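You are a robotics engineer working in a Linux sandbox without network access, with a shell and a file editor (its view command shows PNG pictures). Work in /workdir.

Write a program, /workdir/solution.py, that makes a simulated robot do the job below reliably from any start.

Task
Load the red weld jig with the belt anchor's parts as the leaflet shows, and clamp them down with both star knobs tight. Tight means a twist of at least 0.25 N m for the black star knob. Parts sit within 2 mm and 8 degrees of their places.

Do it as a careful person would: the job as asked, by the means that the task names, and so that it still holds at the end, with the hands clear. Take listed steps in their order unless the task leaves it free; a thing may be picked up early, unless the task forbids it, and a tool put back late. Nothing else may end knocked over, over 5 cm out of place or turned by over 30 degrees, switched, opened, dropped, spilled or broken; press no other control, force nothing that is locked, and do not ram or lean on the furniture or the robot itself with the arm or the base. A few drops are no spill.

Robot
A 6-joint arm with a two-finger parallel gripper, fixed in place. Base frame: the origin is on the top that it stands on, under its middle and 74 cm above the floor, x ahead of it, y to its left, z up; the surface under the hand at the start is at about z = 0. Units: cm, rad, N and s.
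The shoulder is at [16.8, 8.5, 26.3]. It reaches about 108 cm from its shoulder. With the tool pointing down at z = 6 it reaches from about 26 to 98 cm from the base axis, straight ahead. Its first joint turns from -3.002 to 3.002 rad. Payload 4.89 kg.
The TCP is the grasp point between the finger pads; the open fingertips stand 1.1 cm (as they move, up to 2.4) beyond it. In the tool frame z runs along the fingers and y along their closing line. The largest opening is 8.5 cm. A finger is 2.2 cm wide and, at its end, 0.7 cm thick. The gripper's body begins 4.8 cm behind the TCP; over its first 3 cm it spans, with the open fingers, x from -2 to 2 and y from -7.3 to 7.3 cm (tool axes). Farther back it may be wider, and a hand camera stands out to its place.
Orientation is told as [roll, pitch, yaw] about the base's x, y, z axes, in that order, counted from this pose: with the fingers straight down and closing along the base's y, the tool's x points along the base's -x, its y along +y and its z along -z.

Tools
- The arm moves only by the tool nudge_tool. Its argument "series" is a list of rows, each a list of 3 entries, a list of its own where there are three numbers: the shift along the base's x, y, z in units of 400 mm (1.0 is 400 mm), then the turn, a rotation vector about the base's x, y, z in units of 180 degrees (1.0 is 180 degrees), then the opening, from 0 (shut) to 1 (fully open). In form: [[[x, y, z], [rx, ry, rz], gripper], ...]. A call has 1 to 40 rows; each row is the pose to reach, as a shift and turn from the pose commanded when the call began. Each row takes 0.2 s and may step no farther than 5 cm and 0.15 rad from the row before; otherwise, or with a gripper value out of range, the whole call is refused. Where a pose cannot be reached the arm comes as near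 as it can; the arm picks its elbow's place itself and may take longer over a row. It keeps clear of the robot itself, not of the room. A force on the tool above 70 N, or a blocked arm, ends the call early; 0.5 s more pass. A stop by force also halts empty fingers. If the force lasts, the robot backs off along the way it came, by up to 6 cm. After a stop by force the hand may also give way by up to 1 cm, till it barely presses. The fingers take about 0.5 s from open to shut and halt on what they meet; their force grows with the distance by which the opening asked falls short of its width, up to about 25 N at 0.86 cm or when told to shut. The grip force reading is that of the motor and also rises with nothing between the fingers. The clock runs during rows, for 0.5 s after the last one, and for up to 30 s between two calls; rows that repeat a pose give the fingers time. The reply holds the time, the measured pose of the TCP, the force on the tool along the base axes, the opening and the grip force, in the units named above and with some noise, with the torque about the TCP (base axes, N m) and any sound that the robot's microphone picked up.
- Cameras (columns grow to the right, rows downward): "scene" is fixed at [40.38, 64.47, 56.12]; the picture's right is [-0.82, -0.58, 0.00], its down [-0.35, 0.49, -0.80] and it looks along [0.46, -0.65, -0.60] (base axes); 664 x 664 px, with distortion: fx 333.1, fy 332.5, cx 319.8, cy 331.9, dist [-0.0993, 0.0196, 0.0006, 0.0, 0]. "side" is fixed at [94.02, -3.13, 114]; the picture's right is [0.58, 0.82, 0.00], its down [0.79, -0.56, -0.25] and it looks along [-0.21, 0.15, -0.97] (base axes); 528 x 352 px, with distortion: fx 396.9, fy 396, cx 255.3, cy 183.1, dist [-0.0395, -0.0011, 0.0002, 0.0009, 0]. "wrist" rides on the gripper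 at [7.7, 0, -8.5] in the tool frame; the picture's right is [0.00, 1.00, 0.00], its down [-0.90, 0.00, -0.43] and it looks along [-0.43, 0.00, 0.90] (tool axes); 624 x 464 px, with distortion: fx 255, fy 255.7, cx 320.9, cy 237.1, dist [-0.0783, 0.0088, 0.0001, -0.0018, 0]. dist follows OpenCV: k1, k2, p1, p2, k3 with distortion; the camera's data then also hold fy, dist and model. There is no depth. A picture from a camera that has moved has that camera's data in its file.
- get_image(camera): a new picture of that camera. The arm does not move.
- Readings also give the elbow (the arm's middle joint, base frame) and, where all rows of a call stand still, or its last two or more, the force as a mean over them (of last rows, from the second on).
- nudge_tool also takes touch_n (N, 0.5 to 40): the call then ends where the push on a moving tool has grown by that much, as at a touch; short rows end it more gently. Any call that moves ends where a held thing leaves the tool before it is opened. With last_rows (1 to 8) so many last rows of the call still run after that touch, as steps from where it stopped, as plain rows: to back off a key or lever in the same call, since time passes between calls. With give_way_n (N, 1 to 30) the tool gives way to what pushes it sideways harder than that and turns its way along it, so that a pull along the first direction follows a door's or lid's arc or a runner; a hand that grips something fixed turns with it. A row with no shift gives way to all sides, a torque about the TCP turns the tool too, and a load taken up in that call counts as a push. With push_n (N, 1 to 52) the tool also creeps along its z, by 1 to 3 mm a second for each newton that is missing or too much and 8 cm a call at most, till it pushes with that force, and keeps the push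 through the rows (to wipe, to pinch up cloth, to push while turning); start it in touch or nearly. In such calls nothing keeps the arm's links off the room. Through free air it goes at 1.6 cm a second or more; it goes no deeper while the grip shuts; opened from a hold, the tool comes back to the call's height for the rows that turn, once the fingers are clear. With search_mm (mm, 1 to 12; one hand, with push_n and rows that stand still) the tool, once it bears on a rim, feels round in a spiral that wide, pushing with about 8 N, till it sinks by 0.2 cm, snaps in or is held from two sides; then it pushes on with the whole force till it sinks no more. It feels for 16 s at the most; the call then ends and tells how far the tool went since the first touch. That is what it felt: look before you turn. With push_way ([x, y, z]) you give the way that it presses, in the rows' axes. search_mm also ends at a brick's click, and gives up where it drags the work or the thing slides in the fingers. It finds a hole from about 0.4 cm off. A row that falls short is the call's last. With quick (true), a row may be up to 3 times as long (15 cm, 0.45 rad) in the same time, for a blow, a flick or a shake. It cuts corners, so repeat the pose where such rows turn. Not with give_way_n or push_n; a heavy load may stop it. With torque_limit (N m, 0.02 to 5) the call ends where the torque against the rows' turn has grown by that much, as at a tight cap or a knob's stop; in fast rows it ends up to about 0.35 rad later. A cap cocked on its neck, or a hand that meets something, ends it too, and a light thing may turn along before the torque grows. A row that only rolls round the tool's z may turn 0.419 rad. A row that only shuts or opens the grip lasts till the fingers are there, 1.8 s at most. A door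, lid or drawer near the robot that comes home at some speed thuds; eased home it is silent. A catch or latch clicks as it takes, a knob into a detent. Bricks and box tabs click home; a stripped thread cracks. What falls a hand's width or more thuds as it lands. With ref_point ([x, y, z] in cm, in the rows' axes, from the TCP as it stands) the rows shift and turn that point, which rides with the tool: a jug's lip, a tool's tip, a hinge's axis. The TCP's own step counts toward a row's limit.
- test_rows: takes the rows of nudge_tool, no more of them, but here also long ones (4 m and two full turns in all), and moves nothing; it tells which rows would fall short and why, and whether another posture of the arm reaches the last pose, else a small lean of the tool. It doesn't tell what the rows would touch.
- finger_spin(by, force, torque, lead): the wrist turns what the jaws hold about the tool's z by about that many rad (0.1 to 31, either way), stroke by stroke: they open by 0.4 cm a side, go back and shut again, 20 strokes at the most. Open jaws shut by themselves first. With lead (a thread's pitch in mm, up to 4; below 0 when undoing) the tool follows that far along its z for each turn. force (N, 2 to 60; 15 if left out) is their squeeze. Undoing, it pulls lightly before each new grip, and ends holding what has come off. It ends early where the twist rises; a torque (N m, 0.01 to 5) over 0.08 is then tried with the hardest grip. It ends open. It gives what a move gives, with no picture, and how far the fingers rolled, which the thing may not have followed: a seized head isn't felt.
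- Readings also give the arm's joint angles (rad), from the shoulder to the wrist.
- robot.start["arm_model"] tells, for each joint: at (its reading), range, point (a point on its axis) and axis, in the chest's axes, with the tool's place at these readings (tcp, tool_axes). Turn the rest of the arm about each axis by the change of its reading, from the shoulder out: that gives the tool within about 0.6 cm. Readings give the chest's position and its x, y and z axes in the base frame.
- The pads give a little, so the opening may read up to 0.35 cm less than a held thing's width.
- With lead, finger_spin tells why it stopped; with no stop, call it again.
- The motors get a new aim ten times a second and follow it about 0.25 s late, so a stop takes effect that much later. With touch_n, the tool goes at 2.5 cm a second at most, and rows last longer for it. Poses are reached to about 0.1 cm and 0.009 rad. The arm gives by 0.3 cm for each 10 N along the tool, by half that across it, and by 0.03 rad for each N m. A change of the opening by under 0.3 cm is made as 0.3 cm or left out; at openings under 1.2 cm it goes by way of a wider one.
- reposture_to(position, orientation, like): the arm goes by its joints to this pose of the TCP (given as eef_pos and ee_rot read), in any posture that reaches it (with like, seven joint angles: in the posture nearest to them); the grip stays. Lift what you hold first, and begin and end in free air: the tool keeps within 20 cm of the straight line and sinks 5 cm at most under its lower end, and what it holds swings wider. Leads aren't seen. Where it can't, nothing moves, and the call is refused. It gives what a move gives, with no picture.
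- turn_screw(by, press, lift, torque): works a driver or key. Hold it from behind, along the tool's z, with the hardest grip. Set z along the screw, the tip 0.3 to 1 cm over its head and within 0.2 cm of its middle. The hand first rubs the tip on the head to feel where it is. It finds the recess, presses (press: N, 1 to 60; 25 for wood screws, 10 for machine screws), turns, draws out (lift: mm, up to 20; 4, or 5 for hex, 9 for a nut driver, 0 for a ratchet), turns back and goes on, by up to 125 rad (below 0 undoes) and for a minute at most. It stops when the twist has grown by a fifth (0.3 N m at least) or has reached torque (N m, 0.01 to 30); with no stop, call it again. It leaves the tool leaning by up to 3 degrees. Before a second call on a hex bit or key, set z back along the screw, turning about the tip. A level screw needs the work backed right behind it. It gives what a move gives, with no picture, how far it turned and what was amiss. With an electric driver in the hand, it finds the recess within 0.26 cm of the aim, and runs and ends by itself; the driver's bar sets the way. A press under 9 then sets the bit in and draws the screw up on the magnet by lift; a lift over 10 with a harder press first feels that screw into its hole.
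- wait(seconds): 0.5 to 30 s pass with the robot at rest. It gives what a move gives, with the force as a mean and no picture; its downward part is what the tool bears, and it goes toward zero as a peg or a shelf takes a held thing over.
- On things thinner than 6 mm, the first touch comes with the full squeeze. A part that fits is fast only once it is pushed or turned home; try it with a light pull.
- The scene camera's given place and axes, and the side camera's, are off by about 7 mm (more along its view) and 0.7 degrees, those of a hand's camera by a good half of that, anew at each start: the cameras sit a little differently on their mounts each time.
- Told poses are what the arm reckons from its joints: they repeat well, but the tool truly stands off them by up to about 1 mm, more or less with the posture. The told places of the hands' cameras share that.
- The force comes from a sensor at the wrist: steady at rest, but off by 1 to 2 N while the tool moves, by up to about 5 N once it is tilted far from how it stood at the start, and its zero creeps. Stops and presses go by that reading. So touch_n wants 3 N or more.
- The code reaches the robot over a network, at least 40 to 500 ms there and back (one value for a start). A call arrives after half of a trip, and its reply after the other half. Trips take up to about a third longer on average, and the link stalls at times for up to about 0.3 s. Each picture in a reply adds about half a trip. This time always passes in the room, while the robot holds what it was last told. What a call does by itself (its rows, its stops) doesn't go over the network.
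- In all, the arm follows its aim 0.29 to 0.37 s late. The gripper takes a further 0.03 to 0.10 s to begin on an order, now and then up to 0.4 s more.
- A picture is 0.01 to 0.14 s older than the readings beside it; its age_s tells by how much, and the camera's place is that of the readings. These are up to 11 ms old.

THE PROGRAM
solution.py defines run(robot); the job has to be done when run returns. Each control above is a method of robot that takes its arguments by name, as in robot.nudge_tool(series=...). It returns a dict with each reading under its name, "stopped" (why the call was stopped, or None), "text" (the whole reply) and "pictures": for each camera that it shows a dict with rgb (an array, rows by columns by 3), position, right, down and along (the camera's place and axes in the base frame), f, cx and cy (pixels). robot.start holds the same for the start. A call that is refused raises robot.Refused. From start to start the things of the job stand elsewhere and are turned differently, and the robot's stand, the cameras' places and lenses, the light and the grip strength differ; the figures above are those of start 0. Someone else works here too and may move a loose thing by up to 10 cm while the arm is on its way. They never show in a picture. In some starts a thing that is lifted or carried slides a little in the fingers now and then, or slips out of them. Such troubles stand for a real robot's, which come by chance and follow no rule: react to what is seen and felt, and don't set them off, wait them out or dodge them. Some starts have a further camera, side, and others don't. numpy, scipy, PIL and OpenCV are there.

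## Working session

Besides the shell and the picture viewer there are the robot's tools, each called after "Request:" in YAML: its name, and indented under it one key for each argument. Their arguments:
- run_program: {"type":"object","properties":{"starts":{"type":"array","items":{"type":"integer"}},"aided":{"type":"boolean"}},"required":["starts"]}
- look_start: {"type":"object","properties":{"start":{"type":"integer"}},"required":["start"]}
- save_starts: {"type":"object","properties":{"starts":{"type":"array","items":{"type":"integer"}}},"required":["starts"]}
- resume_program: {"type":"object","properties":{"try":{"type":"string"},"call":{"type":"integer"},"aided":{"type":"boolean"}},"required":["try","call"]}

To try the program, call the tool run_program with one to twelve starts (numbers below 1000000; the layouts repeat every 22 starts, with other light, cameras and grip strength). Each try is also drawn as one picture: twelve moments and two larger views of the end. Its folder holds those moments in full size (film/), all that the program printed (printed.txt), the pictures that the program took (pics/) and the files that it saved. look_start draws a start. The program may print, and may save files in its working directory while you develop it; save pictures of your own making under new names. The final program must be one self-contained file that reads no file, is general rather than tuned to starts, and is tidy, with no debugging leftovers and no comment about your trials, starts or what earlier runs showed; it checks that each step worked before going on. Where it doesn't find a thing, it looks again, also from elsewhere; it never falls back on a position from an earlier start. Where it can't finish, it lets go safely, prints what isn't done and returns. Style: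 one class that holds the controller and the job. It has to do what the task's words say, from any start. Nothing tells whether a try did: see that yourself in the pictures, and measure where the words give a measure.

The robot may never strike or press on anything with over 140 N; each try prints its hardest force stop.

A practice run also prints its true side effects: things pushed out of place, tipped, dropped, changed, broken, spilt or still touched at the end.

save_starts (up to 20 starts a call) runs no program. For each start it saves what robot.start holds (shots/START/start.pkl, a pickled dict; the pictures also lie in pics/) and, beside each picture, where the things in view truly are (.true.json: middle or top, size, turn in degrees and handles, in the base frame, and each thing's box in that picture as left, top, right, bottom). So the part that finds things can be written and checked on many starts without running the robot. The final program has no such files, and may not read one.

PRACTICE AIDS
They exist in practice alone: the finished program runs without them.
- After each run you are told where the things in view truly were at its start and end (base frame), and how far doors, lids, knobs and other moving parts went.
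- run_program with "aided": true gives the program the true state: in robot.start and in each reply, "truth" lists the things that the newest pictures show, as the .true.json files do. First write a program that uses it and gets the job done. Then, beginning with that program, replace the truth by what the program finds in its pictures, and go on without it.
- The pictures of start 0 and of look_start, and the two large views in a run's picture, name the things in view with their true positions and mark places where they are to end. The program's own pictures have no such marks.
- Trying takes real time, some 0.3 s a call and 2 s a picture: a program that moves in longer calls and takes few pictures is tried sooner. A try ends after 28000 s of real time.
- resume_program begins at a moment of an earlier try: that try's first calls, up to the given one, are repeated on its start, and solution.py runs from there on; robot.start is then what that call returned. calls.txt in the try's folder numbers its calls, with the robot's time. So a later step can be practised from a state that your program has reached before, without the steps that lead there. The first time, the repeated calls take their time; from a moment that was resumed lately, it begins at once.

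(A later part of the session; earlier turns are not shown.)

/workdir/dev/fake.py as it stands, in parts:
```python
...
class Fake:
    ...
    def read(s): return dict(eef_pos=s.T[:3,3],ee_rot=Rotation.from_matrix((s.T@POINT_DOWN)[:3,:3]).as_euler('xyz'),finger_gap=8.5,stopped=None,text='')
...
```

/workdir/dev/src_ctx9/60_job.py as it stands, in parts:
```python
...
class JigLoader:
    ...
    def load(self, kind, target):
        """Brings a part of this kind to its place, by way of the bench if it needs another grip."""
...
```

Request:
run_program:
  starts: [74,998,83,84,85,86,87,88,89,90,91,92]

```text
start 74: the program ran to its end; ended at 1251 s after 408 calls; force stops 0; side effects: none; picture: runs/041_start74/film.png
truly, at the start (base frame, cm): long channel middle [47.7, -55.9, 1.4], turned 87.0 degrees; deep doubler middle [18.2, -77.0, 2.1], turned -146.0 degrees; shallow closing plate middle [24.8, -32.9, 0.8], turned 90.0 degrees; copper backing block middle [18.1, -97.1, 0.7], turned 152.0 degrees; black bulkhead middle [26.7, -94.8, 2.0], turned 69.0 degrees; gold angle bracket middle [37.1, -79.3, 2.0], turned 88.0 degrees; crush tube middle [38.8, -86.6, 2.0], turned 39.0 degrees; square weld nut middle [17.1, -63.8, 0.5], turned 32.0 degrees; square weld nut middle [41.7, -58.4, 0.5], turned 76.0 degrees; yellow strap clamp middle [35.1, -97.9, 0.7], turned 120.0 degrees; copper backing block middle [32.4, -31.8, 0.7], turned 58.0 degrees; black bulkhead middle [26.3, -20.7, 2.0], turned 49.0 degrees; gold angle bracket middle [39.7, -13.3, 2.0], turned -20.0 degrees; crush tube middle [15.1, -36.1, 2.0], turned -68.0 degrees; square weld nut middle [19.4, -41.6, 0.5], turned -22.0 degrees; square weld nut middle [32.2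, -11.5, 0.5], turned 171.0 degrees
truly, at the end (base frame, cm): long channel middle [30.6, -55.0, 4.5], turned -90.0 degrees; deep doubler middle [30.6, -55.0, 5.5], turned 90.0 degrees; shallow closing plate middle [30.6, -55.0, 8.3], turned 90.0 degrees; copper backing block middle [30.5, -45.6, 2.3], turned 90.0 degrees; black bulkhead middle [30.6, -62.6, 5.3], turned 0.0 degrees; gold angle bracket middle [25.4, -48.0, 5.0], turned -90.0 degrees; crush tube middle [30.5, -52.4, 5.6], turned 128.0 degrees; square weld nut middle [30.5, -43.7, 3.8], turned 1.0 degrees; square weld nut middle [25.2, -48.0, 3.7], turned 90.0 degrees; yellow strap clamp middle [35.9, -45.6, 6.5], turned 90.0 degrees; copper backing block middle [30.5, -64.4, 2.3], turned -89.0 degrees; black bulkhead middle [30.6, -47.4, 5.3], turned -180.0 degrees; gold angle bracket middle [25.5, -62.0, 5.0], turned -90.0 degrees; crush tube middle [30.5, -57.6, 5.6], turned -5.0 degrees; square weld nut middle [25.1, -62.0, 3.7], turned 0.0 degrees; square weld nut middle [30.5, -66.2, 3.8], turned -180.0 degrees

start 998: the program ran to its end; ended at 2234 s after 780 calls; force stops 0; side effects: jig knob1 on the floor; picture: runs/041_start998/film.png
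truly, at the start (base frame, cm): long channel middle [47.7, -55.9, 1.4], turned 87.0 degrees; deep doubler middle [18.2, -77.0, 2.1], turned -146.0 degrees; shallow closing plate middle [24.8, -32.9, 0.8], turned 90.0 degrees; copper backing block middle [18.1, -97.1, 0.7], turned 152.0 degrees; black bulkhead middle [26.7, -94.8, 2.0], turned 69.0 degrees; gold angle bracket middle [37.1, -79.3, 2.0], turned 88.0 degrees; crush tube middle [38.8, -86.6, 2.0], turned 39.0 degrees; square weld nut middle [17.1, -63.8, 0.5], turned 32.0 degrees; square weld nut middle [41.7, -58.4, 0.5], turned 76.0 degrees; yellow strap clamp middle [35.1, -97.9, 0.7], turned 120.0 degrees; copper backing block middle [32.4, -31.8, 0.7], turned 58.0 degrees; black bulkhead middle [26.3, -20.7, 2.0], turned 49.0 degrees; gold angle bracket middle [39.7, -13.3, 2.0], turned -20.0 degrees; crush tube middle [15.1, -36.1, 2.0], turned -68.0 degrees; square weld nut middle [19.4, -41.6, 0.5], turned -22.0 degrees; square weld nut middle [32.2, -11.5, 0.5], turned 171.0 degrees
truly, at the end (base frame, cm): long channel middle [30.6, -55.0, 4.4], turned -90.0 degrees; deep doubler middle [30.6, -55.0, 5.4], turned 90.0 degrees; shallow closing plate middle [30.6, -55.0, 8.3], turned 90.0 degrees; copper backing block middle [30.6, -45.6, 2.3], turned -90.0 degrees; black bulkhead middle [30.6, -62.6, 5.3], turned 0.0 degrees; gold angle bracket middle [25.5, -62.0, 5.0], turned -90.0 degrees; crush tube middle [30.5, -52.4, 5.5], turned 129.0 degrees; square weld nut middle [30.5, -43.7, 3.8], turned 0.0 degrees; square weld nut middle [25.1, -48.0, 3.7], turned 180.0 degrees; yellow strap clamp middle [36.0, -45.6, 6.5], turned 90.0 degrees; copper backing block middle [30.6, -64.4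, 2.3], turned -90.0 degrees; black bulkhead middle [30.5, -47.4, 5.3], turned -180.0 degrees; gold angle bracket middle [25.5, -48.0, 5.0], turned -90.0 degrees; crush tube middle [30.5, -57.6, 5.5], turned 156.0 degrees; square weld nut middle [25.1, -62.0, 3.7], turned 0.0 degrees; square weld nut middle [30.5, -66.1, 3.7], turned -179.0 degrees
SystemExit: debug abort

start 83: the program ran to its end; ended at 1122 s after 340 calls; force stops 0; side effects: none; picture: runs/041_start83/film.png
truly, at the start (base frame, cm): long channel middle [72.3, -12.6, 1.4], turned 136.0 degrees; deep doubler middle [73.8, -49.1, 2.1], turned 124.0 degrees; shallow closing plate middle [36.6, -15.1, 0.8], turned 112.0 degrees; copper backing block middle [77.6, -35.8, 0.7], turned -24.0 degrees; black bulkhead middle [93.2, -34.2, 2.0], turned 73.0 degrees; gold angle bracket middle [101.1, -38.9, 2.0], turned -175.0 degrees; crush tube middle [82.4, -40.7, 2.0], turned -73.0 degrees; square weld nut middle [78.3, -9.9, 0.5], turned -82.0 degrees; square weld nut middle [78.5, -57.2, 0.5], turned -69.0 degrees; yellow strap clamp middle [87.4, -47.0, 0.7], turned -140.0 degrees; copper backing block middle [20.7, -20.0, 0.7], turned 121.0 degrees; black bulkhead middle [36.0, 7.1, 2.0], turned -96.0 degrees; gold angle bracket middle [34.2, -1.5, 2.0], turned 5.0 degrees; crush tube middle [56.7, -3.3, 2.0], turned -53.0 degrees; square weld nut middle [59.8, 3.5, 0.5], turned -44.0 degrees; square weld nut middle [44.9, -11.3, 0.5], turned -17.0 degrees
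truly, at the end (base frame, cm): long channel middle [60.5, -24.3, 4.5], turned -45.0 degrees; deep doubler middle [60.5, -24.3, 5.5], turned -45.0 degrees; shallow closing plate middle [60.5, -24.3, 8.3], turned -45.0 degrees; copper backing block middle [67.1, -31.0, 2.3], turned -45.0 degrees; black bulkhead middle [55.1, -19.0, 5.3], turned -135.0 degrees; gold angle bracket middle [51.9, -23.0, 5.0], turned -44.0 degrees; crush tube middle [58.6, -22.6, 5.6], turned 70.0 degrees; square weld nut middle [61.6, -33.2, 3.7], turned 45.0 degrees; square weld nut middle [51.8, -23.3, 3.7], turned -135.0 degrees; yellow strap clamp middle [57.7, -13.9, 6.5], turned 135.0 degrees; copper backing block middle [53.8, -17.7, 2.3], turned 135.0 degrees; black bulkhead middle [65.9, -29.7, 5.3], turned 45.0 degrees; gold angle bracket middle [61.9, -32.9, 5.0], turned -45.0 degrees; crush tube middle [62.3, -26.3, 5.6], turned 84.0 degrees; square weld nut middle [52.6, -16.5, 3.8], turned 45.0 degrees; square weld nut middle [68.4, -32.4, 3.8], turned 45.0 degrees

start 84: the program ran to its end; ended at 1295 s after 401 calls; force stops 0; side effects: none; picture: runs/041_start84/film.png
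truly, at the start (base frame, cm): long channel middle [50.3, -32.6, 1.4], turned -9.0 degrees; deep doubler middle [25.8, -20.7, 2.1], turned 20.0 degrees; shallow closing plate middle [95.6, 0.1, 0.8], turned -161.0 degrees; copper backing block middle [31.9, -35.8, 0.7], turned 5.0 degrees; black bulkhead middle [29.6, -28.9, 2.0], turned -85.0 degrees; gold angle bracket middle [28.9, -7.0, 2.0], turned 50.0 degrees; crush tube middle [56.9, -5.1, 2.0], turned -143.0 degrees; square weld nut middle [36.2, -4.6, 0.5], turned -66.0 degrees; square weld nut middle [42.0, 0.8, 0.5], turned 3.0 degrees; yellow strap clamp middle [17.0, -6.7, 0.7], turned -88.0 degrees; copper backing block middle [85.3, -22.5, 0.7], turned 127.0 degrees; black bulkhead middle [80.2, -9.0, 2.0], turned 135.0 degrees; gold angle bracket middle [103.5, -18.2, 2.0], turned 59.0 degrees; crush tube middle [98.6, -29.0, 2.0], turned 70.0 degrees; square weld nut middle [100.5, -8.2, 0.5], turned -24.0 degrees; square weld nut middle [66.7, -1.2, 0.5], turned 168.0 degrees
truly, at the end (base frame, cm): long channel middle [60.0, -15.5, 4.5], turned 180.0 degrees; deep doubler middle [60.0, -15.6, 5.4], turned 0.0 degrees; shallow closing plate middle [60.0, -15.6, 8.3], turned 180.0 degrees; copper backing block middle [50.6, -15.5, 2.3], turned 180.0 degrees; black bulkhead middle [52.4, -15.6, 5.3], turned -90.0 degrees; gold angle bracket middle [53.0, -10.4, 5.0], turned 180.0 degrees; crush tube middle [57.4, -15.5, 5.6], turned -139.0 degrees; square weld nut middle [53.0, -10.1, 3.7], turned -90.0 degrees; square weld nut middle [71.2, -15.5, 3.8], turned 180.0 degrees; yellow strap clamp middle [69.4, -20.9, 6.5], turned 0.0 degrees; copper backing block middle [69.4, -15.5, 2.3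], turned 0.0 degrees; black bulkhead middle [67.6, -15.5, 5.3], turned 90.0 degrees; gold angle bracket middle [67.0, -10.5, 5.0], turned -180.0 degrees; crush tube middle [62.6, -15.5, 5.6], turned 37.0 degrees; square weld nut middle [67.0, -10.1, 3.7], turned 90.0 degrees; square weld nut middle [48.8, -15.5, 3.8], turned 180.0 degrees

start 85: the program ran to its end; ended at 1134 s after 365 calls; force stops 0; side effects: none; picture: runs/041_start85/film.png
truly, at the start (base frame, cm): long channel middle [73.4, 5.3, 1.4], turned 48.0 degrees; deep doubler middle [48.6, -14.4, 2.1], turned -111.0 degrees; shallow closing plate middle [76.3, 45.5, 0.8], turned 176.0 degrees; copper backing block middle [45.1, -1.5, 0.7], turned -38.0 degrees; black bulkhead middle [41.6, -23.0, 2.0], turned -15.0 degrees; gold angle bracket middle [31.3, -15.1, 2.0], turned -62.0 degrees; crush tube middle [59.5, -3.1, 2.0], turned 49.0 degrees; square weld nut middle [60.0, -10.8, 0.5], turned -151.0 degrees; square weld nut middle [41.3, -5.9, 0.5], turned 160.0 degrees; yellow strap clamp middle [55.8, -6.1, 0.7], turned -135.0 degrees; copper backing block middle [99.3, 31.9, 0.7], turned -159.0 degrees; black bulkhead middle [70.6, 59.9, 2.0], turned -29.0 degrees; gold angle bracket middle [85.9, 36.8, 2.0], turned -122.0 degrees; crush tube middle [69.6, 34.9, 2.0], turned 70.0 degrees; square weld nut middle [93.1, 38.2, 0.5], turned -18.0 degrees; square weld nut middle [98.0, 40.2, 0.5], turned -56.0 degrees
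truly, at the end (base frame, cm): long channel middle [60.5, 17.2, 4.5], turned 45.0 degrees; deep doubler middle [60.5, 17.3, 5.5], turned -135.0 degrees; shallow closing plate middle [60.5, 17.2, 8.4], turned -135.0 degrees; copper backing block middle [53.8, 10.7, 2.3], turned -135.0 degrees; black bulkhead middle [55.2, 11.9, 5.3], turned -45.0 degrees; gold angle bracket middle [61.9, 25.8, 5.0], turned -135.0 degrees; crush tube middle [62.3, 19.1, 5.6], turned 97.0 degrees; square weld nut middle [68.4, 25.3, 3.8], turned -135.0 degrees; square weld nut middle [52.5, 9.4, 3.8], turned 135.0 degrees; yellow strap clamp middle [57.7, 6.8, 6.5], turned 45.0 degrees; copper backing block middle [67.1, 23.9, 2.3], turned 45.0 degrees; black bulkhead middle [65.9, 22.6, 5.3], turned 135.0 degrees; gold angle bracket middle [52.0, 15.9, 5.0], turned -135.0 degrees; crush tube middle [58.7, 15.5, 5.6], turned 112.0 degrees; square weld nut middle [51.7, 16.2, 3.7], turned -45.0 degrees; square weld nut middle [61.7, 26.1, 3.7], turned -135.0 degrees

start 86: the program ran to its end; ended at 1578 s after 524 calls; force stops 0; side effects: none; picture: runs/041_start86/film.png
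truly, at the start (base frame, cm): long channel middle [75.1, 9.6, 1.4], turned 50.0 degrees; deep doubler middle [38.8, 5.1, 2.1], turned 60.0 degrees; shallow closing plate middle [68.5, 49.6, 0.8], turned 111.0 degrees; copper backing block middle [44.1, -19.8, 0.7], turned -74.0 degrees; black bulkhead middle [46.3, -9.6, 2.0], turned -18.0 degrees; gold angle bracket middle [31.5, -18.2, 2.0], turned -51.0 degrees; crush tube middle [25.0, -3.2, 2.0], turned -116.0 degrees; square weld nut middle [53.0, -3.0, 0.5], turned 122.0 degrees; square weld nut middle [33.8, -6.1, 0.5], turned 94.0 degrees; yellow strap clamp middle [45.9, 20.1, 0.7], turned 142.0 degrees; copper backing block middle [65.3, 37.8, 0.7], turned -116.0 degrees; black bulkhead middle [94.2, 38.8, 2.0], turned 74.0 degrees; gold angle bracket middle [76.4, 56.1, 2.0], turned -162.0 degrees; crush tube middle [77.8, 33.9, 2.0], turned 100.0 degrees; square weld nut middle [96.5, 49.4, 0.5], turned -164.0 degrees; square weld nut middle [103.6, 33.3, 0.5], turned -12.0 degrees
truly, at the end (base frame, cm): long channel middle [60.4, 17.3, 4.5], turned -135.0 degrees; deep doubler middle [60.4, 17.2, 5.4], turned 45.0 degrees; shallow closing plate middle [60.4, 17.3, 8.3], turned -135.0 degrees; copper backing block middle [67.0, 24.0, 2.3], turned -135.0 degrees; black bulkhead middle [55.1, 11.9, 5.3], turned -45.0 degrees; gold angle bracket middle [51.9, 15.9, 5.0], turned -135.0 degrees; crush tube middle [62.3, 19.2, 5.6], turned -113.0 degrees; square weld nut middle [52.5, 9.5, 3.8], turned 135.0 degrees; square weld nut middle [68.3, 25.3, 3.8], turned 45.0 degrees; yellow strap clamp middle [70.9, 20.1, 6.5], turned 45.0 degrees; copper backing block middle [53.7, 10.7, 2.3], turned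 45.0 degrees; black bulkhead middle [65.8, 22.7, 5.3], turned 135.0 degrees; gold angle bracket middle [61.8, 25.9, 5.0], turned -135.0 degrees; crush tube middle [58.6, 15.5, 5.6], turned 156.0 degrees; square weld nut middle [51.6, 16.1, 3.7], turned 135.0 degrees; square weld nut middle [61.5, 26.1, 3.7], turned -45.0 degrees

start 87: the program ran to its end; ended at 1178 s after 396 calls; force stops 0; side effects: none; picture: runs/041_start87/film.png
truly, at the start (base frame, cm): long channel middle [45.5, -53.1, 1.4], turned 95.0 degrees; deep doubler middle [19.7, -73.5, 2.1], turned -64.0 degrees; shallow closing plate middle [21.1, -31.5, 0.8], turned 76.0 degrees; copper backing block middle [46.5, -94.0, 0.7], turned -126.0 degrees; black bulkhead middle [23.7, -88.2, 2.0], turned 7.0 degrees; gold angle bracket middle [27.1, -95.6, 2.0], turned 155.0 degrees; crush tube middle [43.0, -76.0, 2.0], turned -40.0 degrees; square weld nut middle [52.9, -60.8, 0.5], turned -154.0 degrees; square weld nut middle [16.5, -88.3, 0.5], turned -79.0 degrees; yellow strap clamp middle [50.7, -72.7, 0.7], turned 30.0 degrees; copper backing block middle [36.2, -35.8, 0.7], turned -146.0 degrees; black bulkhead middle [43.8, -14.6, 2.0], turned -87.0 degrees; gold angle bracket middle [30.8, -10.9, 2.0], turned -80.0 degrees; crush tube middle [14.9, -23.2, 2.0], turned -59.0 degrees; square weld nut middle [10.1, -22.7, 0.5], turned 59.0 degrees; square weld nut middle [41.2, -22.1, 0.5], turned -31.0 degrees
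truly, at the end (base frame, cm): long channel middle [30.6, -55.0, 4.5], turned -90.0 degrees; deep doubler middle [30.6, -55.0, 5.4], turned 90.0 degrees; shallow closing plate middle [30.6, -55.0, 8.3], turned -90.0 degrees; copper backing block middle [30.5, -45.6, 2.3], turned 90.0 degrees; black bulkhead middle [30.6, -47.4, 5.3], turned -180.0 degrees; gold angle bracket middle [25.5, -48.0, 5.0], turned -90.0 degrees; crush tube middle [30.5, -57.6, 5.6], turned 52.0 degrees; square weld nut middle [30.5, -43.8, 3.8], turned -90.0 degrees; square weld nut middle [25.2, -62.0, 3.7], turned 90.0 degrees; yellow strap clamp middle [36.0, -64.4, 6.5], turned 90.0 degrees; copper backing block middle [30.6, -64.4, 2.3], turned 90.0 degrees; black bulkhead middle [30.6, -62.6, 5.3], turned 0.0 degrees; gold angle bracket middle [25.5, -62.0, 5.0], turned -90.0 degrees; crush tube middle [30.5, -52.4, 5.6], turned -156.0 degrees; square weld nut middle [25.2, -47.9, 3.7], turned 90.0 degrees; square weld nut middle [30.5, -66.2, 3.8], turned 0.0 degrees

start 88: the program ran to its end; ended at 1138 s after 382 calls; force stops 0; side effects: none; picture: runs/041_start88/film.png
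truly, at the start (base frame, cm): long channel middle [76.2, 7.5, 1.4], turned 43.0 degrees; deep doubler middle [40.2, 10.7, 2.1], turned 37.0 degrees; shallow closing plate middle [75.5, 55.6, 0.7], turned 85.0 degrees; copper backing block middle [48.4, 8.1, 0.7], turned 38.0 degrees; black bulkhead middle [47.6, -18.3, 2.0], turned -25.0 degrees; gold angle bracket middle [52.1, 0.6, 2.0], turned -57.0 degrees; crush tube middle [37.5, -7.0, 2.0], turned 176.0 degrees; square weld nut middle [25.3, 11.4, 0.4], turned -98.0 degrees; square weld nut middle [50.7, 22.2, 0.4], turned 168.0 degrees; yellow strap clamp middle [56.0, -9.4, 0.7], turned -40.0 degrees; copper backing block middle [80.7, 30.3, 0.7], turned -59.0 degrees; black bulkhead middle [94.0, 31.2, 2.0], turned -18.0 degrees; gold angle bracket middle [87.9, 58.2, 2.0], turned -150.0 degrees; crush tube middle [85.3, 23.2, 2.0], turned 111.0 degrees; square weld nut middle [88.2, 19.5, 0.4], turned 166.0 degrees; square weld nut middle [91.5, 25.4, 0.4], turned 71.0 degrees
truly, at the end (base frame, cm): long channel middle [64.0, 20.8, 4.4], turned 45.0 degrees; deep doubler middle [64.0, 20.8, 5.4], turned 45.0 degrees; shallow closing plate middle [64.1, 20.9, 8.3], turned 45.0 degrees; copper backing block middle [57.4, 14.2, 2.3], turned -135.0 degrees; black bulkhead middle [58.7, 15.5, 5.3], turned -45.0 degrees; gold angle bracket middle [55.5, 19.5, 5.0], turned -135.0 degrees; crush tube middle [62.2, 19.0, 5.5], turned -137.0 degrees; square weld nut middle [55.3, 19.7, 3.7], turned 46.0 degrees; square weld nut middle [65.2, 29.6, 3.7], turned -135.0 degrees; yellow strap clamp middle [61.2, 10.4, 6.5], turned 45.0 degrees; copper backing block middle [70.7, 27.5, 2.3], turned -135.0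 degrees; black bulkhead middle [69.4, 26.2, 5.3], turned 135.0 degrees; gold angle bracket middle [65.4, 29.4, 5.0], turned -135.0 degrees; crush tube middle [65.8, 22.7, 5.5], turned 158.0 degrees; square weld nut middle [56.1, 13.0, 3.8], turned -135.0 degrees; square weld nut middle [72.0, 28.8, 3.8], turned 45.0 degrees

start 89: the program ran to its end; ended at 1173 s after 374 calls; force stops 0; side effects: none; picture: runs/041_start89/film.png
truly, at the start (base frame, cm): long channel middle [63.4, 1.5, 1.4], turned 40.0 degrees; deep doubler middle [21.4, 7.0, 2.1], turned -25.0 degrees; shallow closing plate middle [62.9, 45.1, 0.7], turned -97.0 degrees; copper backing block middle [31.0, 12.4, 0.7], turned -119.0 degrees; black bulkhead middle [50.0, -12.3, 2.0], turned -117.0 degrees; gold angle bracket middle [31.1, -3.2, 2.0], turned -13.0 degrees; crush tube middle [19.0, -4.6, 2.0], turned -116.0 degrees; square weld nut middle [33.1, -12.6, 0.5], turned 132.0 degrees; square weld nut middle [45.5, -23.0, 0.5], turned -168.0 degrees; yellow strap clamp middle [22.7, -19.6, 0.7], turned -176.0 degrees; copper backing block middle [69.2, 36.5, 0.7], turned 57.0 degrees; black bulkhead middle [43.1, 24.9, 2.0], turned 44.0 degrees; gold angle bracket middle [79.8, 36.4, 2.0], turned 168.0 degrees; crush tube middle [78.0, 22.8, 2.0], turned -153.0 degrees; square weld nut middle [71.0, 23.4, 0.5], turned -104.0 degrees; square weld nut middle [49.7, 35.2, 0.5], turned -108.0 degrees
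truly, at the end (base frame, cm): long channel middle [49.9, 13.7, 4.5], turned 45.0 degrees; deep doubler middle [49.9, 13.7, 5.4], turned 45.0 degrees; shallow closing plate middle [49.9, 13.7, 8.4], turned -135.0 degrees; copper backing block middle [56.5, 20.5, 2.3], turned -135.0 degrees; black bulkhead middle [44.6, 8.4, 5.3], turned -45.0 degrees; gold angle bracket middle [51.3, 22.3, 5.0], turned -135.0 degrees; crush tube middle [51.7, 15.6, 5.6], turned -113.0 degrees; square weld nut middle [51.1, 22.5, 3.7], turned 135.0 degrees; square weld nut middle [41.2, 12.6, 3.7], turned -135.0 degrees; yellow strap clamp middle [60.4, 16.6, 6.5], turned 45.0 degrees; copper backing block middle [43.2, 7.1, 2.3], turned 45.0 degrees; black bulkhead middle [55.3, 19.1, 5.3], turned 136.0 degrees; gold angle bracket middle [41.4, 12.4, 5.0], turned -135.0 degrees; crush tube middle [48.1, 11.9, 5.6], turned -113.0 degrees; square weld nut middle [57.8, 21.7, 3.8], turned -135.0 degrees; square weld nut middle [41.9, 5.9, 3.8], turned 45.0 degrees

start 90: the program ran to its end; ended at 1521 s after 447 calls; force stops 0; side effects: none; picture: runs/041_start90/film.png
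truly, at the start (base frame, cm): long channel middle [76.1, -17.6, 1.4], turned 132.0 degrees; deep doubler middle [76.3, -48.8, 2.1], turned -105.0 degrees; shallow closing plate middle [26.0, -13.8, 0.8], turned -82.0 degrees; copper backing block middle [96.3, -38.3, 0.7], turned -111.0 degrees; black bulkhead middle [82.1, -62.7, 2.0], turned -28.0 degrees; gold angle bracket middle [99.6, -47.3, 2.0], turned 30.0 degrees; crush tube middle [57.9, -40.0, 2.0], turned 1.0 degrees; square weld nut middle [86.9, -52.7, 0.5], turned 145.0 degrees; square weld nut middle [67.1, -46.9, 0.5], turned -139.0 degrees; yellow strap clamp middle [85.2, -37.0, 0.7], turned -8.0 degrees; copper backing block middle [51.6, -0.5, 0.7], turned -143.0 degrees; black bulkhead middle [41.4, -16.8, 2.0], turned -113.0 degrees; gold angle bracket middle [33.9, -2.3, 2.0], turned -77.0 degrees; crush tube middle [40.6, -6.8, 2.0], turned -8.0 degrees; square weld nut middle [54.5, -36.5, 0.5], turned -150.0 degrees; square weld nut middle [44.9, -10.2, 0.5], turned 52.0 degrees
truly, at the end (base frame, cm): long channel middle [60.5, -24.4, 4.5], turned -45.0 degrees; deep doubler middle [60.5, -24.3, 5.5], turned 135.0 degrees; shallow closing plate middle [60.5, -24.4, 8.4], turned -45.0 degrees; copper backing block middle [53.8, -17.7, 2.3], turned -45.0 degrees; black bulkhead middle [55.1, -19.0, 5.3], turned -135.0 degrees; gold angle bracket middle [52.0, -23.0, 5.0], turned -45.0 degrees; crush tube middle [58.6, -22.6, 5.6], turned -138.0 degrees; square weld nut middle [61.7, -33.2, 3.7], turned 45.0 degrees; square weld nut middle [52.5, -16.5, 3.8], turned -135.0 degrees; yellow strap clamp middle [57.7, -13.9, 6.5], turned 135.0 degrees; copper backing block middle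 [67.1, -31.1, 2.3], turned 135.0 degrees; black bulkhead middle [65.9, -29.7, 5.3], turned 45.0 degrees; gold angle bracket middle [61.8, -33.0, 5.0], turned -45.0 degrees; crush tube middle [62.3, -26.3, 5.6], turned 138.0 degrees; square weld nut middle [51.7, -23.3, 3.7], turned -135.0 degrees; square weld nut middle [68.4, -32.4, 3.8], turned 135.0 degrees

start 91: the program ran to its end; ended at 1066 s after 352 calls; force stops 0; side effects: none; picture: runs/041_start91/film.png
truly, at the start (base frame, cm): long channel middle [77.3, 14.5, 1.4], turned -133.0 degrees; deep doubler middle [47.6, -2.8, 2.1], turned -18.0 degrees; shallow closing plate middle [70.8, 39.9, 0.7], turned 147.0 degrees; copper backing block middle [40.1, 8.2, 0.7], turned -86.0 degrees; black bulkhead middle [45.3, 19.6, 2.0], turned -155.0 degrees; gold angle bracket middle [29.1, 8.8, 2.0], turned -64.0 degrees; crush tube middle [55.0, 31.5, 2.0], turned -161.0 degrees; square weld nut middle [36.0, -4.2, 0.4], turned 62.0 degrees; square weld nut middle [46.4, 12.6, 0.4], turned -33.0 degrees; yellow strap clamp middle [57.2, -11.9, 0.7], turned -141.0 degrees; copper backing block middle [84.1, 40.8, 0.7], turned 133.0 degrees; black bulkhead middle [95.9, 32.5, 2.0], turned -17.0 degrees; gold angle bracket middle [93.5, 42.4, 2.0], turned -60.0 degrees; crush tube middle [82.1, 7.7, 2.0], turned 69.0 degrees; square weld nut middle [102.3, 42.1, 0.4], turned 55.0 degrees; square weld nut middle [59.7, 34.7, 0.4], turned 55.0 degrees
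truly, at the end (base frame, cm): long channel middle [64.0, 20.8, 4.4], turned -135.0 degrees; deep doubler middle [64.0, 20.8, 5.4], turned 45.0 degrees; shallow closing plate middle [64.0, 20.8, 8.3], turned 45.0 degrees; copper backing block middle [57.3, 14.2, 2.3], turned 45.0 degrees; black bulkhead middle [58.6, 15.4, 5.3], turned -44.0 degrees; gold angle bracket middle [55.5, 19.5, 5.0], turned -135.0 degrees; square weld nut middle [55.3, 19.7, 3.7], turned 45.0 degrees; square weld nut middle [72.0, 28.8, 3.8], turned -135.0 degrees; yellow strap clamp middle [61.2, 10.4, 6.5], turned 45.0 degrees; copper backing block middle [70.6, 27.5, 2.3], turned 45.0 degrees; black bulkhead middle [69.4, 26.1, 5.3], turned 135.0 degrees; gold angle bracket middle [65.4, 29.3, 5.0], turned -135.0 degrees; crush tube middle [65.9, 22.7, 5.6], turned 114.0 degrees; square weld nut middle [65.2, 29.6, 3.7], turned 45.0 degrees; square weld nut middle [56.1, 12.9, 3.8], turned 45.0 degrees; yellow strap clamp middle [74.6, 23.6, 6.5], turned 45.0 degrees

start 92: the program ran to its end; ended at 1328 s after 396 calls; force stops 0; side effects: none; picture: runs/041_start92/film.png
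truly, at the start (base frame, cm): long channel middle [74.1, -16.4, 1.4], turned 138.0 degrees; deep doubler middle [99.7, -45.7, 2.1], turned 94.0 degrees; shallow closing plate middle [24.5, -21.6, 0.8], turned 38.0 degrees; copper backing block middle [93.1, -33.0, 0.7], turned 31.0 degrees; black bulkhead middle [72.6, -47.1, 2.0], turned -120.0 degrees; gold angle bracket middle [79.8, -54.8, 2.0], turned -49.0 degrees; crush tube middle [77.3, -9.7, 2.0], turned -5.0 degrees; square weld nut middle [68.6, -43.5, 0.5], turned -98.0 degrees; square weld nut middle [73.4, -59.7, 0.5], turned -141.0 degrees; yellow strap clamp middle [80.8, -38.3, 0.7], turned -116.0 degrees; copper backing block middle [54.7, 8.1, 0.7], turned -47.0 degrees; black bulkhead middle [44.8, -3.0, 2.0], turned 148.0 degrees; gold angle bracket middle [39.3, -10.4, 2.0], turned -141.0 degrees; crush tube middle [36.4, 11.0, 2.0], turned 150.0 degrees; square weld nut middle [29.4, -4.7, 0.5], turned 25.0 degrees; square weld nut middle [42.6, -16.6, 0.5], turned -88.0 degrees
truly, at the end (base frame, cm): long channel middle [60.5, -24.4, 4.5], turned -45.0 degrees; deep doubler middle [60.5, -24.3, 5.5], turned 135.0 degrees; shallow closing plate middle [60.5, -24.3, 8.4], turned -45.0 degrees; copper backing block middle [53.8, -17.7, 2.3], turned -45.0 degrees; black bulkhead middle [55.2, -19.0, 5.3], turned -135.0 degrees; gold angle bracket middle [52.0, -23.0, 5.0], turned -45.0 degrees; crush tube middle [58.6, -22.6, 5.6], turned 129.0 degrees; square weld nut middle [52.5, -16.5, 3.8], turned -45.0 degrees; square weld nut middle [51.6, -23.3, 3.7], turned -135.0 degrees; yellow strap clamp middle [70.9, -27.2, 6.5], turned 135.0 degrees; copper backing block middle [67.1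, -31.0, 2.3], turned 135.0 degrees; black bulkhead middle [65.9, -29.7, 5.3], turned 45.0 degrees; gold angle bracket middle [61.9, -32.9, 5.0], turned -45.0 degrees; crush tube middle [62.3, -26.3, 5.6], turned -69.0 degrees; square weld nut middle [61.6, -33.2, 3.7], turned 135.0 degrees; square weld nut middle [68.4, -32.4, 3.8], turned 45.0 degrees
```

```bash
cd /workdir/dev && python3 sm.py '041_start998' | cut -c1-260 | head -120
```

```text
== 041_start998 [780 t2234 r2428] END
  23  | find 19 -> 19 min 0.52
  37 1 block | pick block [ 18.11 -97.11] lean 24 w 6.2 skew -0.2 gap 8.5 cost 3.6 lee 5.4 park
  53 1 block | find ['block'] -> [('block', [36.4, -25.2], 0.86)]
  62 1 block | SETBACK Setback('the fingers did not close on the block')
  66 1 block | find ['block', 'bracket', 'bulkhead', 'strap'] -> [('block', [43.8, -25.2], 0.9), ('strap', [46.4, -32.9], 0.83), ('bracket', [39.7, -13.7], 0.73), ('bulkhead', [26.4, -20.7], 0.71)]
  73 1 block | SLIP block in jig [ 30.86 -11.6 11.36]
  75 1 block | SETBACK Setback('the block slipped from the fingers')
  83 1 block | find ['block'] -> [('block', [41.0, -22.3], 0.88)]
  95 1 block | lower True calls 2 left 0.04 aside [-0.08 0.08]
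  135 4 bracket | hold bracket sup 0.84 d [-0.08 0.04 0.68] [-0.1 -0.5 -0.2] gap 0.24
  170 7 bulkhead | pick bulkhead [ 26.41 -20.71] lean 31 w 0.2 skew 0.0 gap 2.0 cost 3.4 lee 16.2 park
  172 7 bulkhead | SETBACK Setback('things round the bulkhead have moved')
  172 7 bulkhead | pick bulkhead [ 26.39 -20.79] lean 38 w 0.2 skew 0.0 gap 2.0 cost 3.6 lee 18.0 park
  188 7 bulkhead | find ['bulkhead'] -> [('bulkhead', [38.6, -23.0], 0.65)]
  201 7 bulkhead | lower True calls 3 left -0.03 aside [ 0.01 -0.04]
  274 13 nut | pick nut [ 41.76 -58.36] lean 0 w 1.9 skew 0.2 gap 4.1 cost 3.3 lee 20.6 park
  290 13 nut | find ['nut'] -> [('nut', [34.4, -30.9], 0.76)]
  325 15 strap | SLIP strap in jig [ 22.38 -15.5 11.58]
  327 15 strap | SETBACK Setback('the strap slipped from the fingers')
  335 15 strap | find ['strap'] -> [('strap', [46.4, -32.9], 0.89)]
  372 17 knob | SLIP knob in jig [ 27.04 -19.34 13.27]
  373 17 knob | ! nudge_tool eef_pos: [49.92, -27.91, 13.28] ft_force: [-1.3, -0.1, -0.2] mean force: [-1.28, -0.19, -0.22] ft_torque: [0.02, -0.19, -0.01] finger_gap: 0.0 finger_force: 20.5 heard: thud
  374 17 knob | SETBACK Setback('the knob slipped from the fingers')
  382 17 knob | find ['knob'] -> [('knob', [24.3, -73.5], 0.32, 'DOWN', [-0.0, 1.0, -0.0])]
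  384 17 knob | SETBACK Setback('things round the knob have moved')
  388 17 knob | find ['knob'] -> []
  396 17 knob | find ['knob'] -> []
  400 17 knob | find ['knob'] -> []
  408 17 knob | find ['knob'] -> []
  412 17 knob | find ['knob'] -> []
  416 17 knob | find ['knob'] -> []
  420 17 knob | find ['knob'] -> []
  424 17 knob | find ['knob'] -> []
  432 17 knob | find ['knob'] -> []
  436 17 knob | find ['knob'] -> []
  440 17 knob | find ['knob'] -> []
  444 17 knob | find ['knob'] -> []
  448 17 knob | find ['knob'] -> []
  452 17 knob | find ['knob'] -> []
  456 17 knob | find ['knob'] -> [('knob', [24.8, -73.8], 0.33, 'DOWN', [-0.0, 0.8, -0.6])]
  458 17 knob | SETBACK Setback('things round the knob have moved')
  462 17 knob | find ['knob'] -> []
  470 17 knob | find ['knob'] -> []
  474 17 knob | find ['knob'] -> [('knob', [44.2, -53.7], 0.3, 'DOWN', [-0.0, 0.8, -0.6])]
  493 17 knob | spin 4.363 strokes: 4 stopped: the twist at the wrist rose to the torque asked for
  496 18 knob | pick knob [ 44.18 -53.7 ] lean 0 w 4.1 skew 0.0 gap 5.9 cost 10.8 lee 19.6 park
  498 18 knob | seen knob ('0.00', ([0., 0.]), (-0.0))
  498 18 knob | seen knob ('0.00', ([0., 0.]), (-0.0))
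  498 18 knob | seen knob ('0.00', ([0., 0.]), (-0.0))
  498 18 knob | SETBACK Setback('the knob is not where it was')
  502 18 knob | find ['knob'] -> []
  510 18 knob | find ['knob'] -> []
  514 18 knob | find ['knob'] -> []
  518 18 knob | find ['knob'] -> []
  526 18 knob | find ['knob'] -> []
  534 18 knob | find ['knob'] -> []
  538 18 knob | find ['knob'] -> []
  542 18 knob | find ['knob'] -> [('knob', [24.7, -74.2], 0.32, 'DOWN', [-0.0, 0.8, -0.6])]
  542 18 knob | pick knob [ 24.67 -74.22] lean 0 w 4.1 skew 0.0 gap 5.9 cost 11.5 lee 6.7 park
  544 18 knob | seen knob ('0.00', ([0., 0.]), (-0.0))
  544 18 knob | seen knob ('0.00', ([0., 0.]), (-0.0))
  544 18 knob | seen knob ('0.00', ([0., 0.]), (-0.0))
  544 18 knob | SETBACK Setback('the knob is not where it was')
  548 18 knob | find ['knob'] -> []
  556 18 knob | find ['knob'] -> [('knob', [49.1, -61.3], 0.37, 'DOWN', [-0.0, -0.0, 1.0])]
  556 18 knob | pick knob [ 49.05 -61.25] lean 45 w 4.1 skew 0.0 gap 5.9 cost 16.2 lee 18.5 park
  558 18 knob | seen knob ('0.00', ([0., 0.]), (-0.0))
  558 18 knob | seen knob ('0.00', ([0., 0.]), (-0.0))
  558 18 knob | seen knob ('0.00', ([0., 0.]), (-0.0))
  558 18 knob | SETBACK Setback('the knob is not where it was')
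  562 18 knob | find ['knob'] -> []
  570 18 knob | find ['knob'] -> []
  574 18 knob | find ['knob'] -> []
  578 18 knob | find ['knob'] -> []
  586 18 knob | find ['knob'] -> []
  594 18 knob | find ['knob'] -> []
  598 18 knob | find ['knob'] -> [('knob', [43.5, -58.3], 0.34, 'DOWN', [-0.0, 0.8, -0.6])]
  598 18 knob | pick knob [ 43.49 -58.34] lean 0 w 4.1 skew 0.0 gap 5.9 cost 12.2 lee 20.3 park
  600 18 knob | seen knob ('0.00', ([0., 0.]), (0.0))
  600 18 knob | seen knob ('0.00', ([0., 0.]), (0.0))
  600 18 knob | seen knob ('0.00', ([0., 0.]), (0.0))
  600 18 knob | SETBACK Setback('the knob is not where it was')
  604 18 knob | find ['knob'] -> []
  612 18 knob | find ['knob'] -> []
  616 18 knob | find ['knob'] -> []
  620 18 knob | find ['knob'] -> []
  628 18 knob | find ['knob'] -> []
  636 18 knob | find ['knob'] -> []
  640 18 knob | find ['knob'] -> []
  644 18 knob | find ['knob'] -> []
  648 18 knob | find ['knob'] -> []
  652 18 knob | find ['knob'] -> [('knob', [24.7, -74.3], 0.31, 'DOWN', [-0.0, 0.8, -0.6])]
  652 18 knob | pick knob [ 24.73 -74.33] lean 9 w 4.1 skew 0.0 gap 5.9 cost 13.0 lee 4.1 park
  654 18 knob | seen knob ('0.00', ([0., 0.]), (-0.0))
  654 18 knob | seen knob ('0.00', ([0., 0.]), (-0.0))
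  654 18 knob | seen knob ('0.00', ([0., 0.]), (-0.0))
  654 18 knob | SETBACK Setback('the knob is not where it was')
  658 18 knob | find ['knob'] -> []
  666 18 knob | find ['knob'] -> [('knob', [49.0, -61.2], 0.34, 'DOWN', [-0.0, -0.0, 1.0])]
  666 18 knob | pick knob [ 49.03 -61.17] lean 45 w 4.1 skew 0.0 gap 5.9 cost 16.2 lee 24.7 park
  668 18 knob | seen knob ('0.00', ([0., 0.]), (-0.0))
  668 18 knob | seen knob ('0.00', ([0., 0.]), (-0.0))
  668 18 knob | seen knob ('0.00', ([0., 0.]), (-0.0))
  668 18 knob | SETBACK Setback('the knob is not where it was')
  672 18 knob | find ['knob'] -> []
  680 18 knob | find ['knob'] -> []
  684 18 knob | find ['knob'] -> []
  688 18 knob | find ['knob'] -> []
  696 18 knob | find ['knob'] -> []
  704 18 knob | find ['knob'] -> []
  708 18 knob | find ['knob'] -> [('knob', [43.5, -58.3], 0.37, 'DOWN', [-0.0, 0.8, -0.6])]
  708 18 knob | pick knob [ 43.51 -58.28] lean 9 w 4.1 skew 0.0 gap 5.9 cost 12.8 lee 18.3 park
  710 18 knob | seen knob ('0.00', ([0., 0.]), (0.0))
  710 18 knob | seen knob ('0.00', ([0., 0.]), (0.0))
  710 18 knob | seen knob ('0.00', ([0., 0.]), (0.0))
  710 18 knob | SETBACK Setback('the knob is not where it was')
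  714 18 knob | find ['knob'] -> []
  724 18 knob | find ['knob'] -> []
  728 18 knob | find ['knob'] -> []
```

View /workdir/runs/041_start998/film.png

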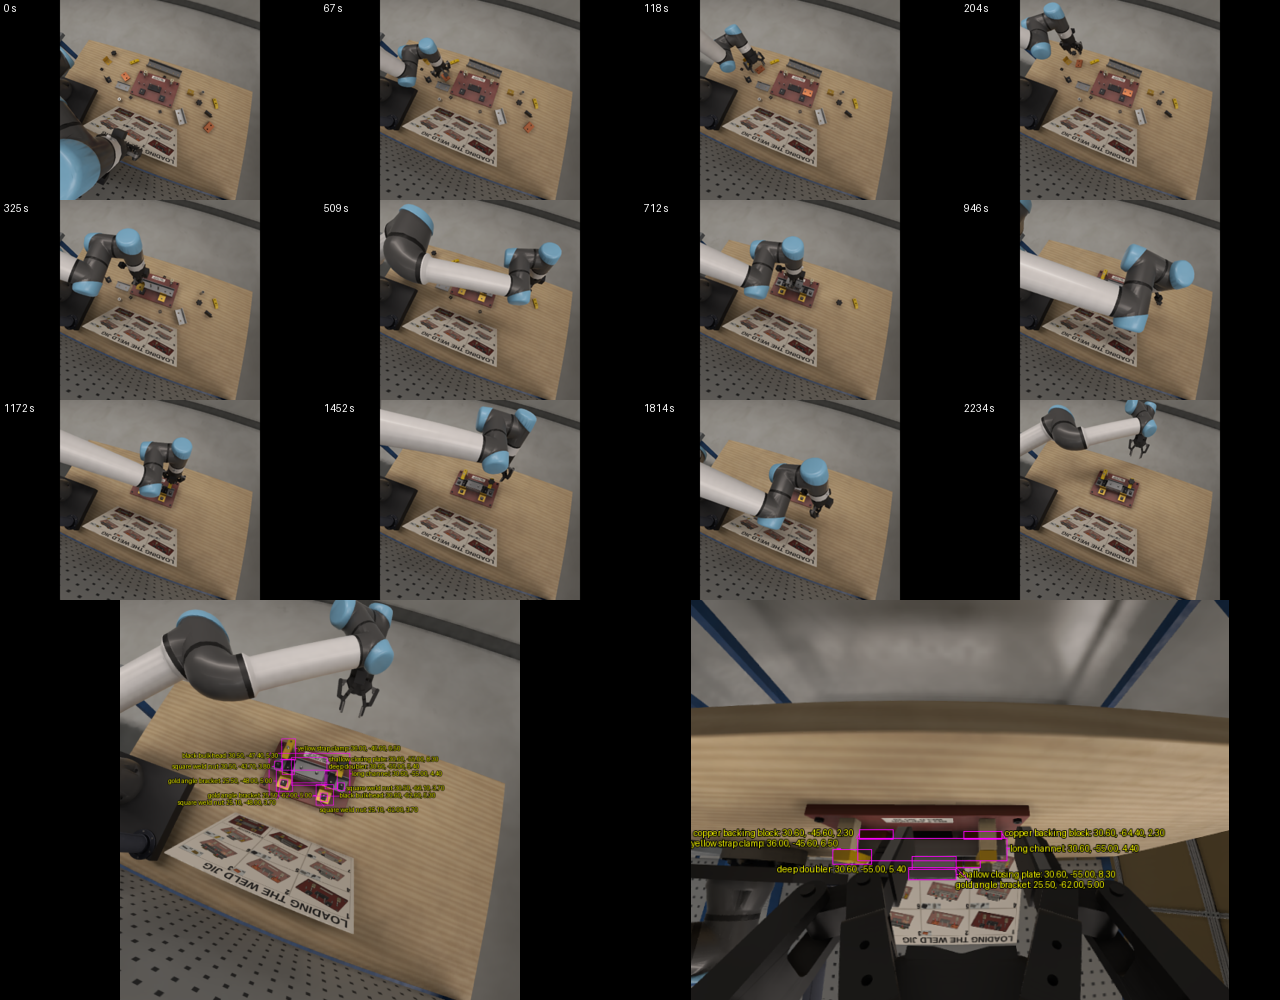

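```bash
cd /workdir/dev && grep -n "" ../runs/041_start998/log.txt | sed -n '/LOAD 17/,/SETBACK/p' | cut -c1-260 | head -30; sed -n 365,376p ../runs/041_start998/calls.txt | cut -c1-300; python3 - <<'E'
import pickle,glob,numpy as np,os
exec(''.join(open(f).read()+'\n\n' for f in sorted(glob.glob('/workdir/dev/src/[0-6]*.py'))))
np.set_printoptions(precision=1,suppress=True,linewidth=200)
seen={}
for f in sorted(glob.glob('/workdir/runs/0[34]*/world.pkl')):
    s=int(f.split('start')[1].split('/')[0]); w=pickle.load(open(f,'rb'))
    seen[s%22]=w
for L in sorted(seen):
    w=seen[L]; J=inv(w['jig'])
    print(L,[(k,(J@p)[:2,3].round(0).tolist()) for k,p in w['parts'] if (J@p)[1,3]<-14.5 and k!='channel'])
E
```

```text
264:[364 t836 r921] LOAD 17 knob
265:[364 t836 r921]  pick knob [ 47.76 -14.65] lean 0 w 3.7 skew 0.0 gap 5.5 cost 0.0 lee 20.3 direct
266:[366 t841 r926]   seen knob ('0.75', array([ 0.01, -0.02]), np.float64(-0.2))
267:[368 t842 r929]   guarded end F [-0.3, -0.2, -0.1] gap 5.56
268:[371 t851 r933]  picked gap 3.76 F [-0.4, -0.5, -0.9]
269:[372 t851 r935]   ! nudge_tool eef_pos: [49.91, -27.92, 13.27] ft_force: [-0.7, -0.3, -0.5] ft_torque: [0.04, -0.12, 0.0] finger_gap: 0.0 finger_force: 20.3 stopped in row 5: the held thing left the tool
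270:[372 t853 r935]  SLIP knob in jig [ 27.04 -19.34  13.27]
271:[372 t853 r935]   let go at [ 27.03 -19.35  10.02] [ -0.2   0.  -65.7] F [-0.7, -0.3, -0.5] gap 0.0
272:[373 t853 r936]   ! nudge_tool eef_pos: [49.92, -27.91, 13.28] ft_force: [-1.3, -0.1, -0.2] mean force: [-1.28, -0.19, -0.22] ft_torque: [0.02, -0.19, -0.01] finger_gap: 0.0 finger_force: 20.5 heard: thud
273:[374 t856 r937]  SETBACK Setback('the knob slipped from the fingers')
365 840.7 s nudge_tool
366 840.8 s get_image
367 842.4 s nudge_tool
368 846.0 s nudge_tool
369 847.3 s nudge_tool
370 848.5 s nudge_tool
371 851.0 s nudge_tool
372 852.7 s nudge_tool
373 853.6 s nudge_tool
374 855.8 s nudge_tool
375 860.6 s nudge_tool
376 860.6 s get_image
0 [('strap', [-27.0, -16.0]), ('nut', [16.0, -18.0]), ('nut', [23.0, -16.0]), ('bulkhead', [-39.0, -16.0])]
1 [('strap', [32.0, -17.0]), ('bulkhead', [-18.0, -19.0]), ('nut', [-29.0, -23.0])]
2 [('block', [-35.0, -16.0]), ('strap', [20.0, -18.0])]
3 [('strap', [-28.0, -18.0]), ('tube', [4.0, -22.0])]
4 [('block', [-29.0, -17.0]), ('block', [27.0, -19.0]), ('knob', [14.0, -19.0]), ('tube', [-1.0, -22.0])]
5 [('strap', [-43.0, -15.0]), ('block', [-28.0, -15.0]), ('knob', [19.0, -16.0]), ('nut', [43.0, -16.0]), ('nut', [32.0, -20.0])]
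6 [('block', [-23.0, -17.0])]
7 [('bulkhead', [24.0, -19.0]), ('nut', [16.0, -18.0]), ('nut', [-29.0, -15.0]), ('bulkhead', [-38.0, -19.0])]
8 [('strap', [22.0, -16.0]), ('knob', [40.0, -17.0])]
9 [('tube', [-15.0, -19.0]), ('nut', [30.0, -21.0]), ('knob', [26.0, -15.0])]
10 [('strap', [-35.0, -18.0]), ('bulkhead', [-16.0, -15.0])]
11 [('block', [-36.0, -16.0]), ('knob', [16.0, -15.0]), ('nut', [26.0, -17.0])]
12 [('knob', [31.0, -19.0]), ('bulkhead', [-21.0, -15.0]), ('nut', [-20.0, -20.0])]
13 [('strap', [26.0, -17.0]), ('nut', [17.0, -17.0]), ('doubler', [-38.0, -15.0])]
14 [('strap', [18.0, -19.0])]
15 [('strap', [-1.0, -23.0]), ('nut', [35.0, -17.0]), ('bulkhead', [-20.0, -17.0])]
16 [('strap', [-33.0, -15.0]), ('nut', [-38.0, -18.0]), ('bulkhead', [16.0, -18.0]), ('nut', [26.0, -17.0]), ('nut', [-25.0, -21.0])]
17 [('strap', [37.0, -17.0]), ('nut', [20.0, -19.0]), ('bracket', [-39.0, -19.0]), ('nut', [-2.0, -23.0]), ('bulkhead', [-30.0, -16.0])]
18 [('strap', [13.0, -19.0]), ('block', [-28.0, -20.0]), ('knob', [-39.0, -16.0])]
19 [('strap', [19.0, -17.0]), ('block', [38.0, -17.0]), ('nut', [-20.0, -20.0]), ('bulkhead', [-42.0, -15.0])]
20 [('block', [-38.0, -15.0]), ('nut', [42.0, -19.0]), ('knob', [-21.0, -19.0])]
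21 [('strap', [-18.0, -20.0]), ('block', [-39.0, -16.0]), ('knob', [31.0, -18.0]), ('nut', [-6.0, -22.0])]
```

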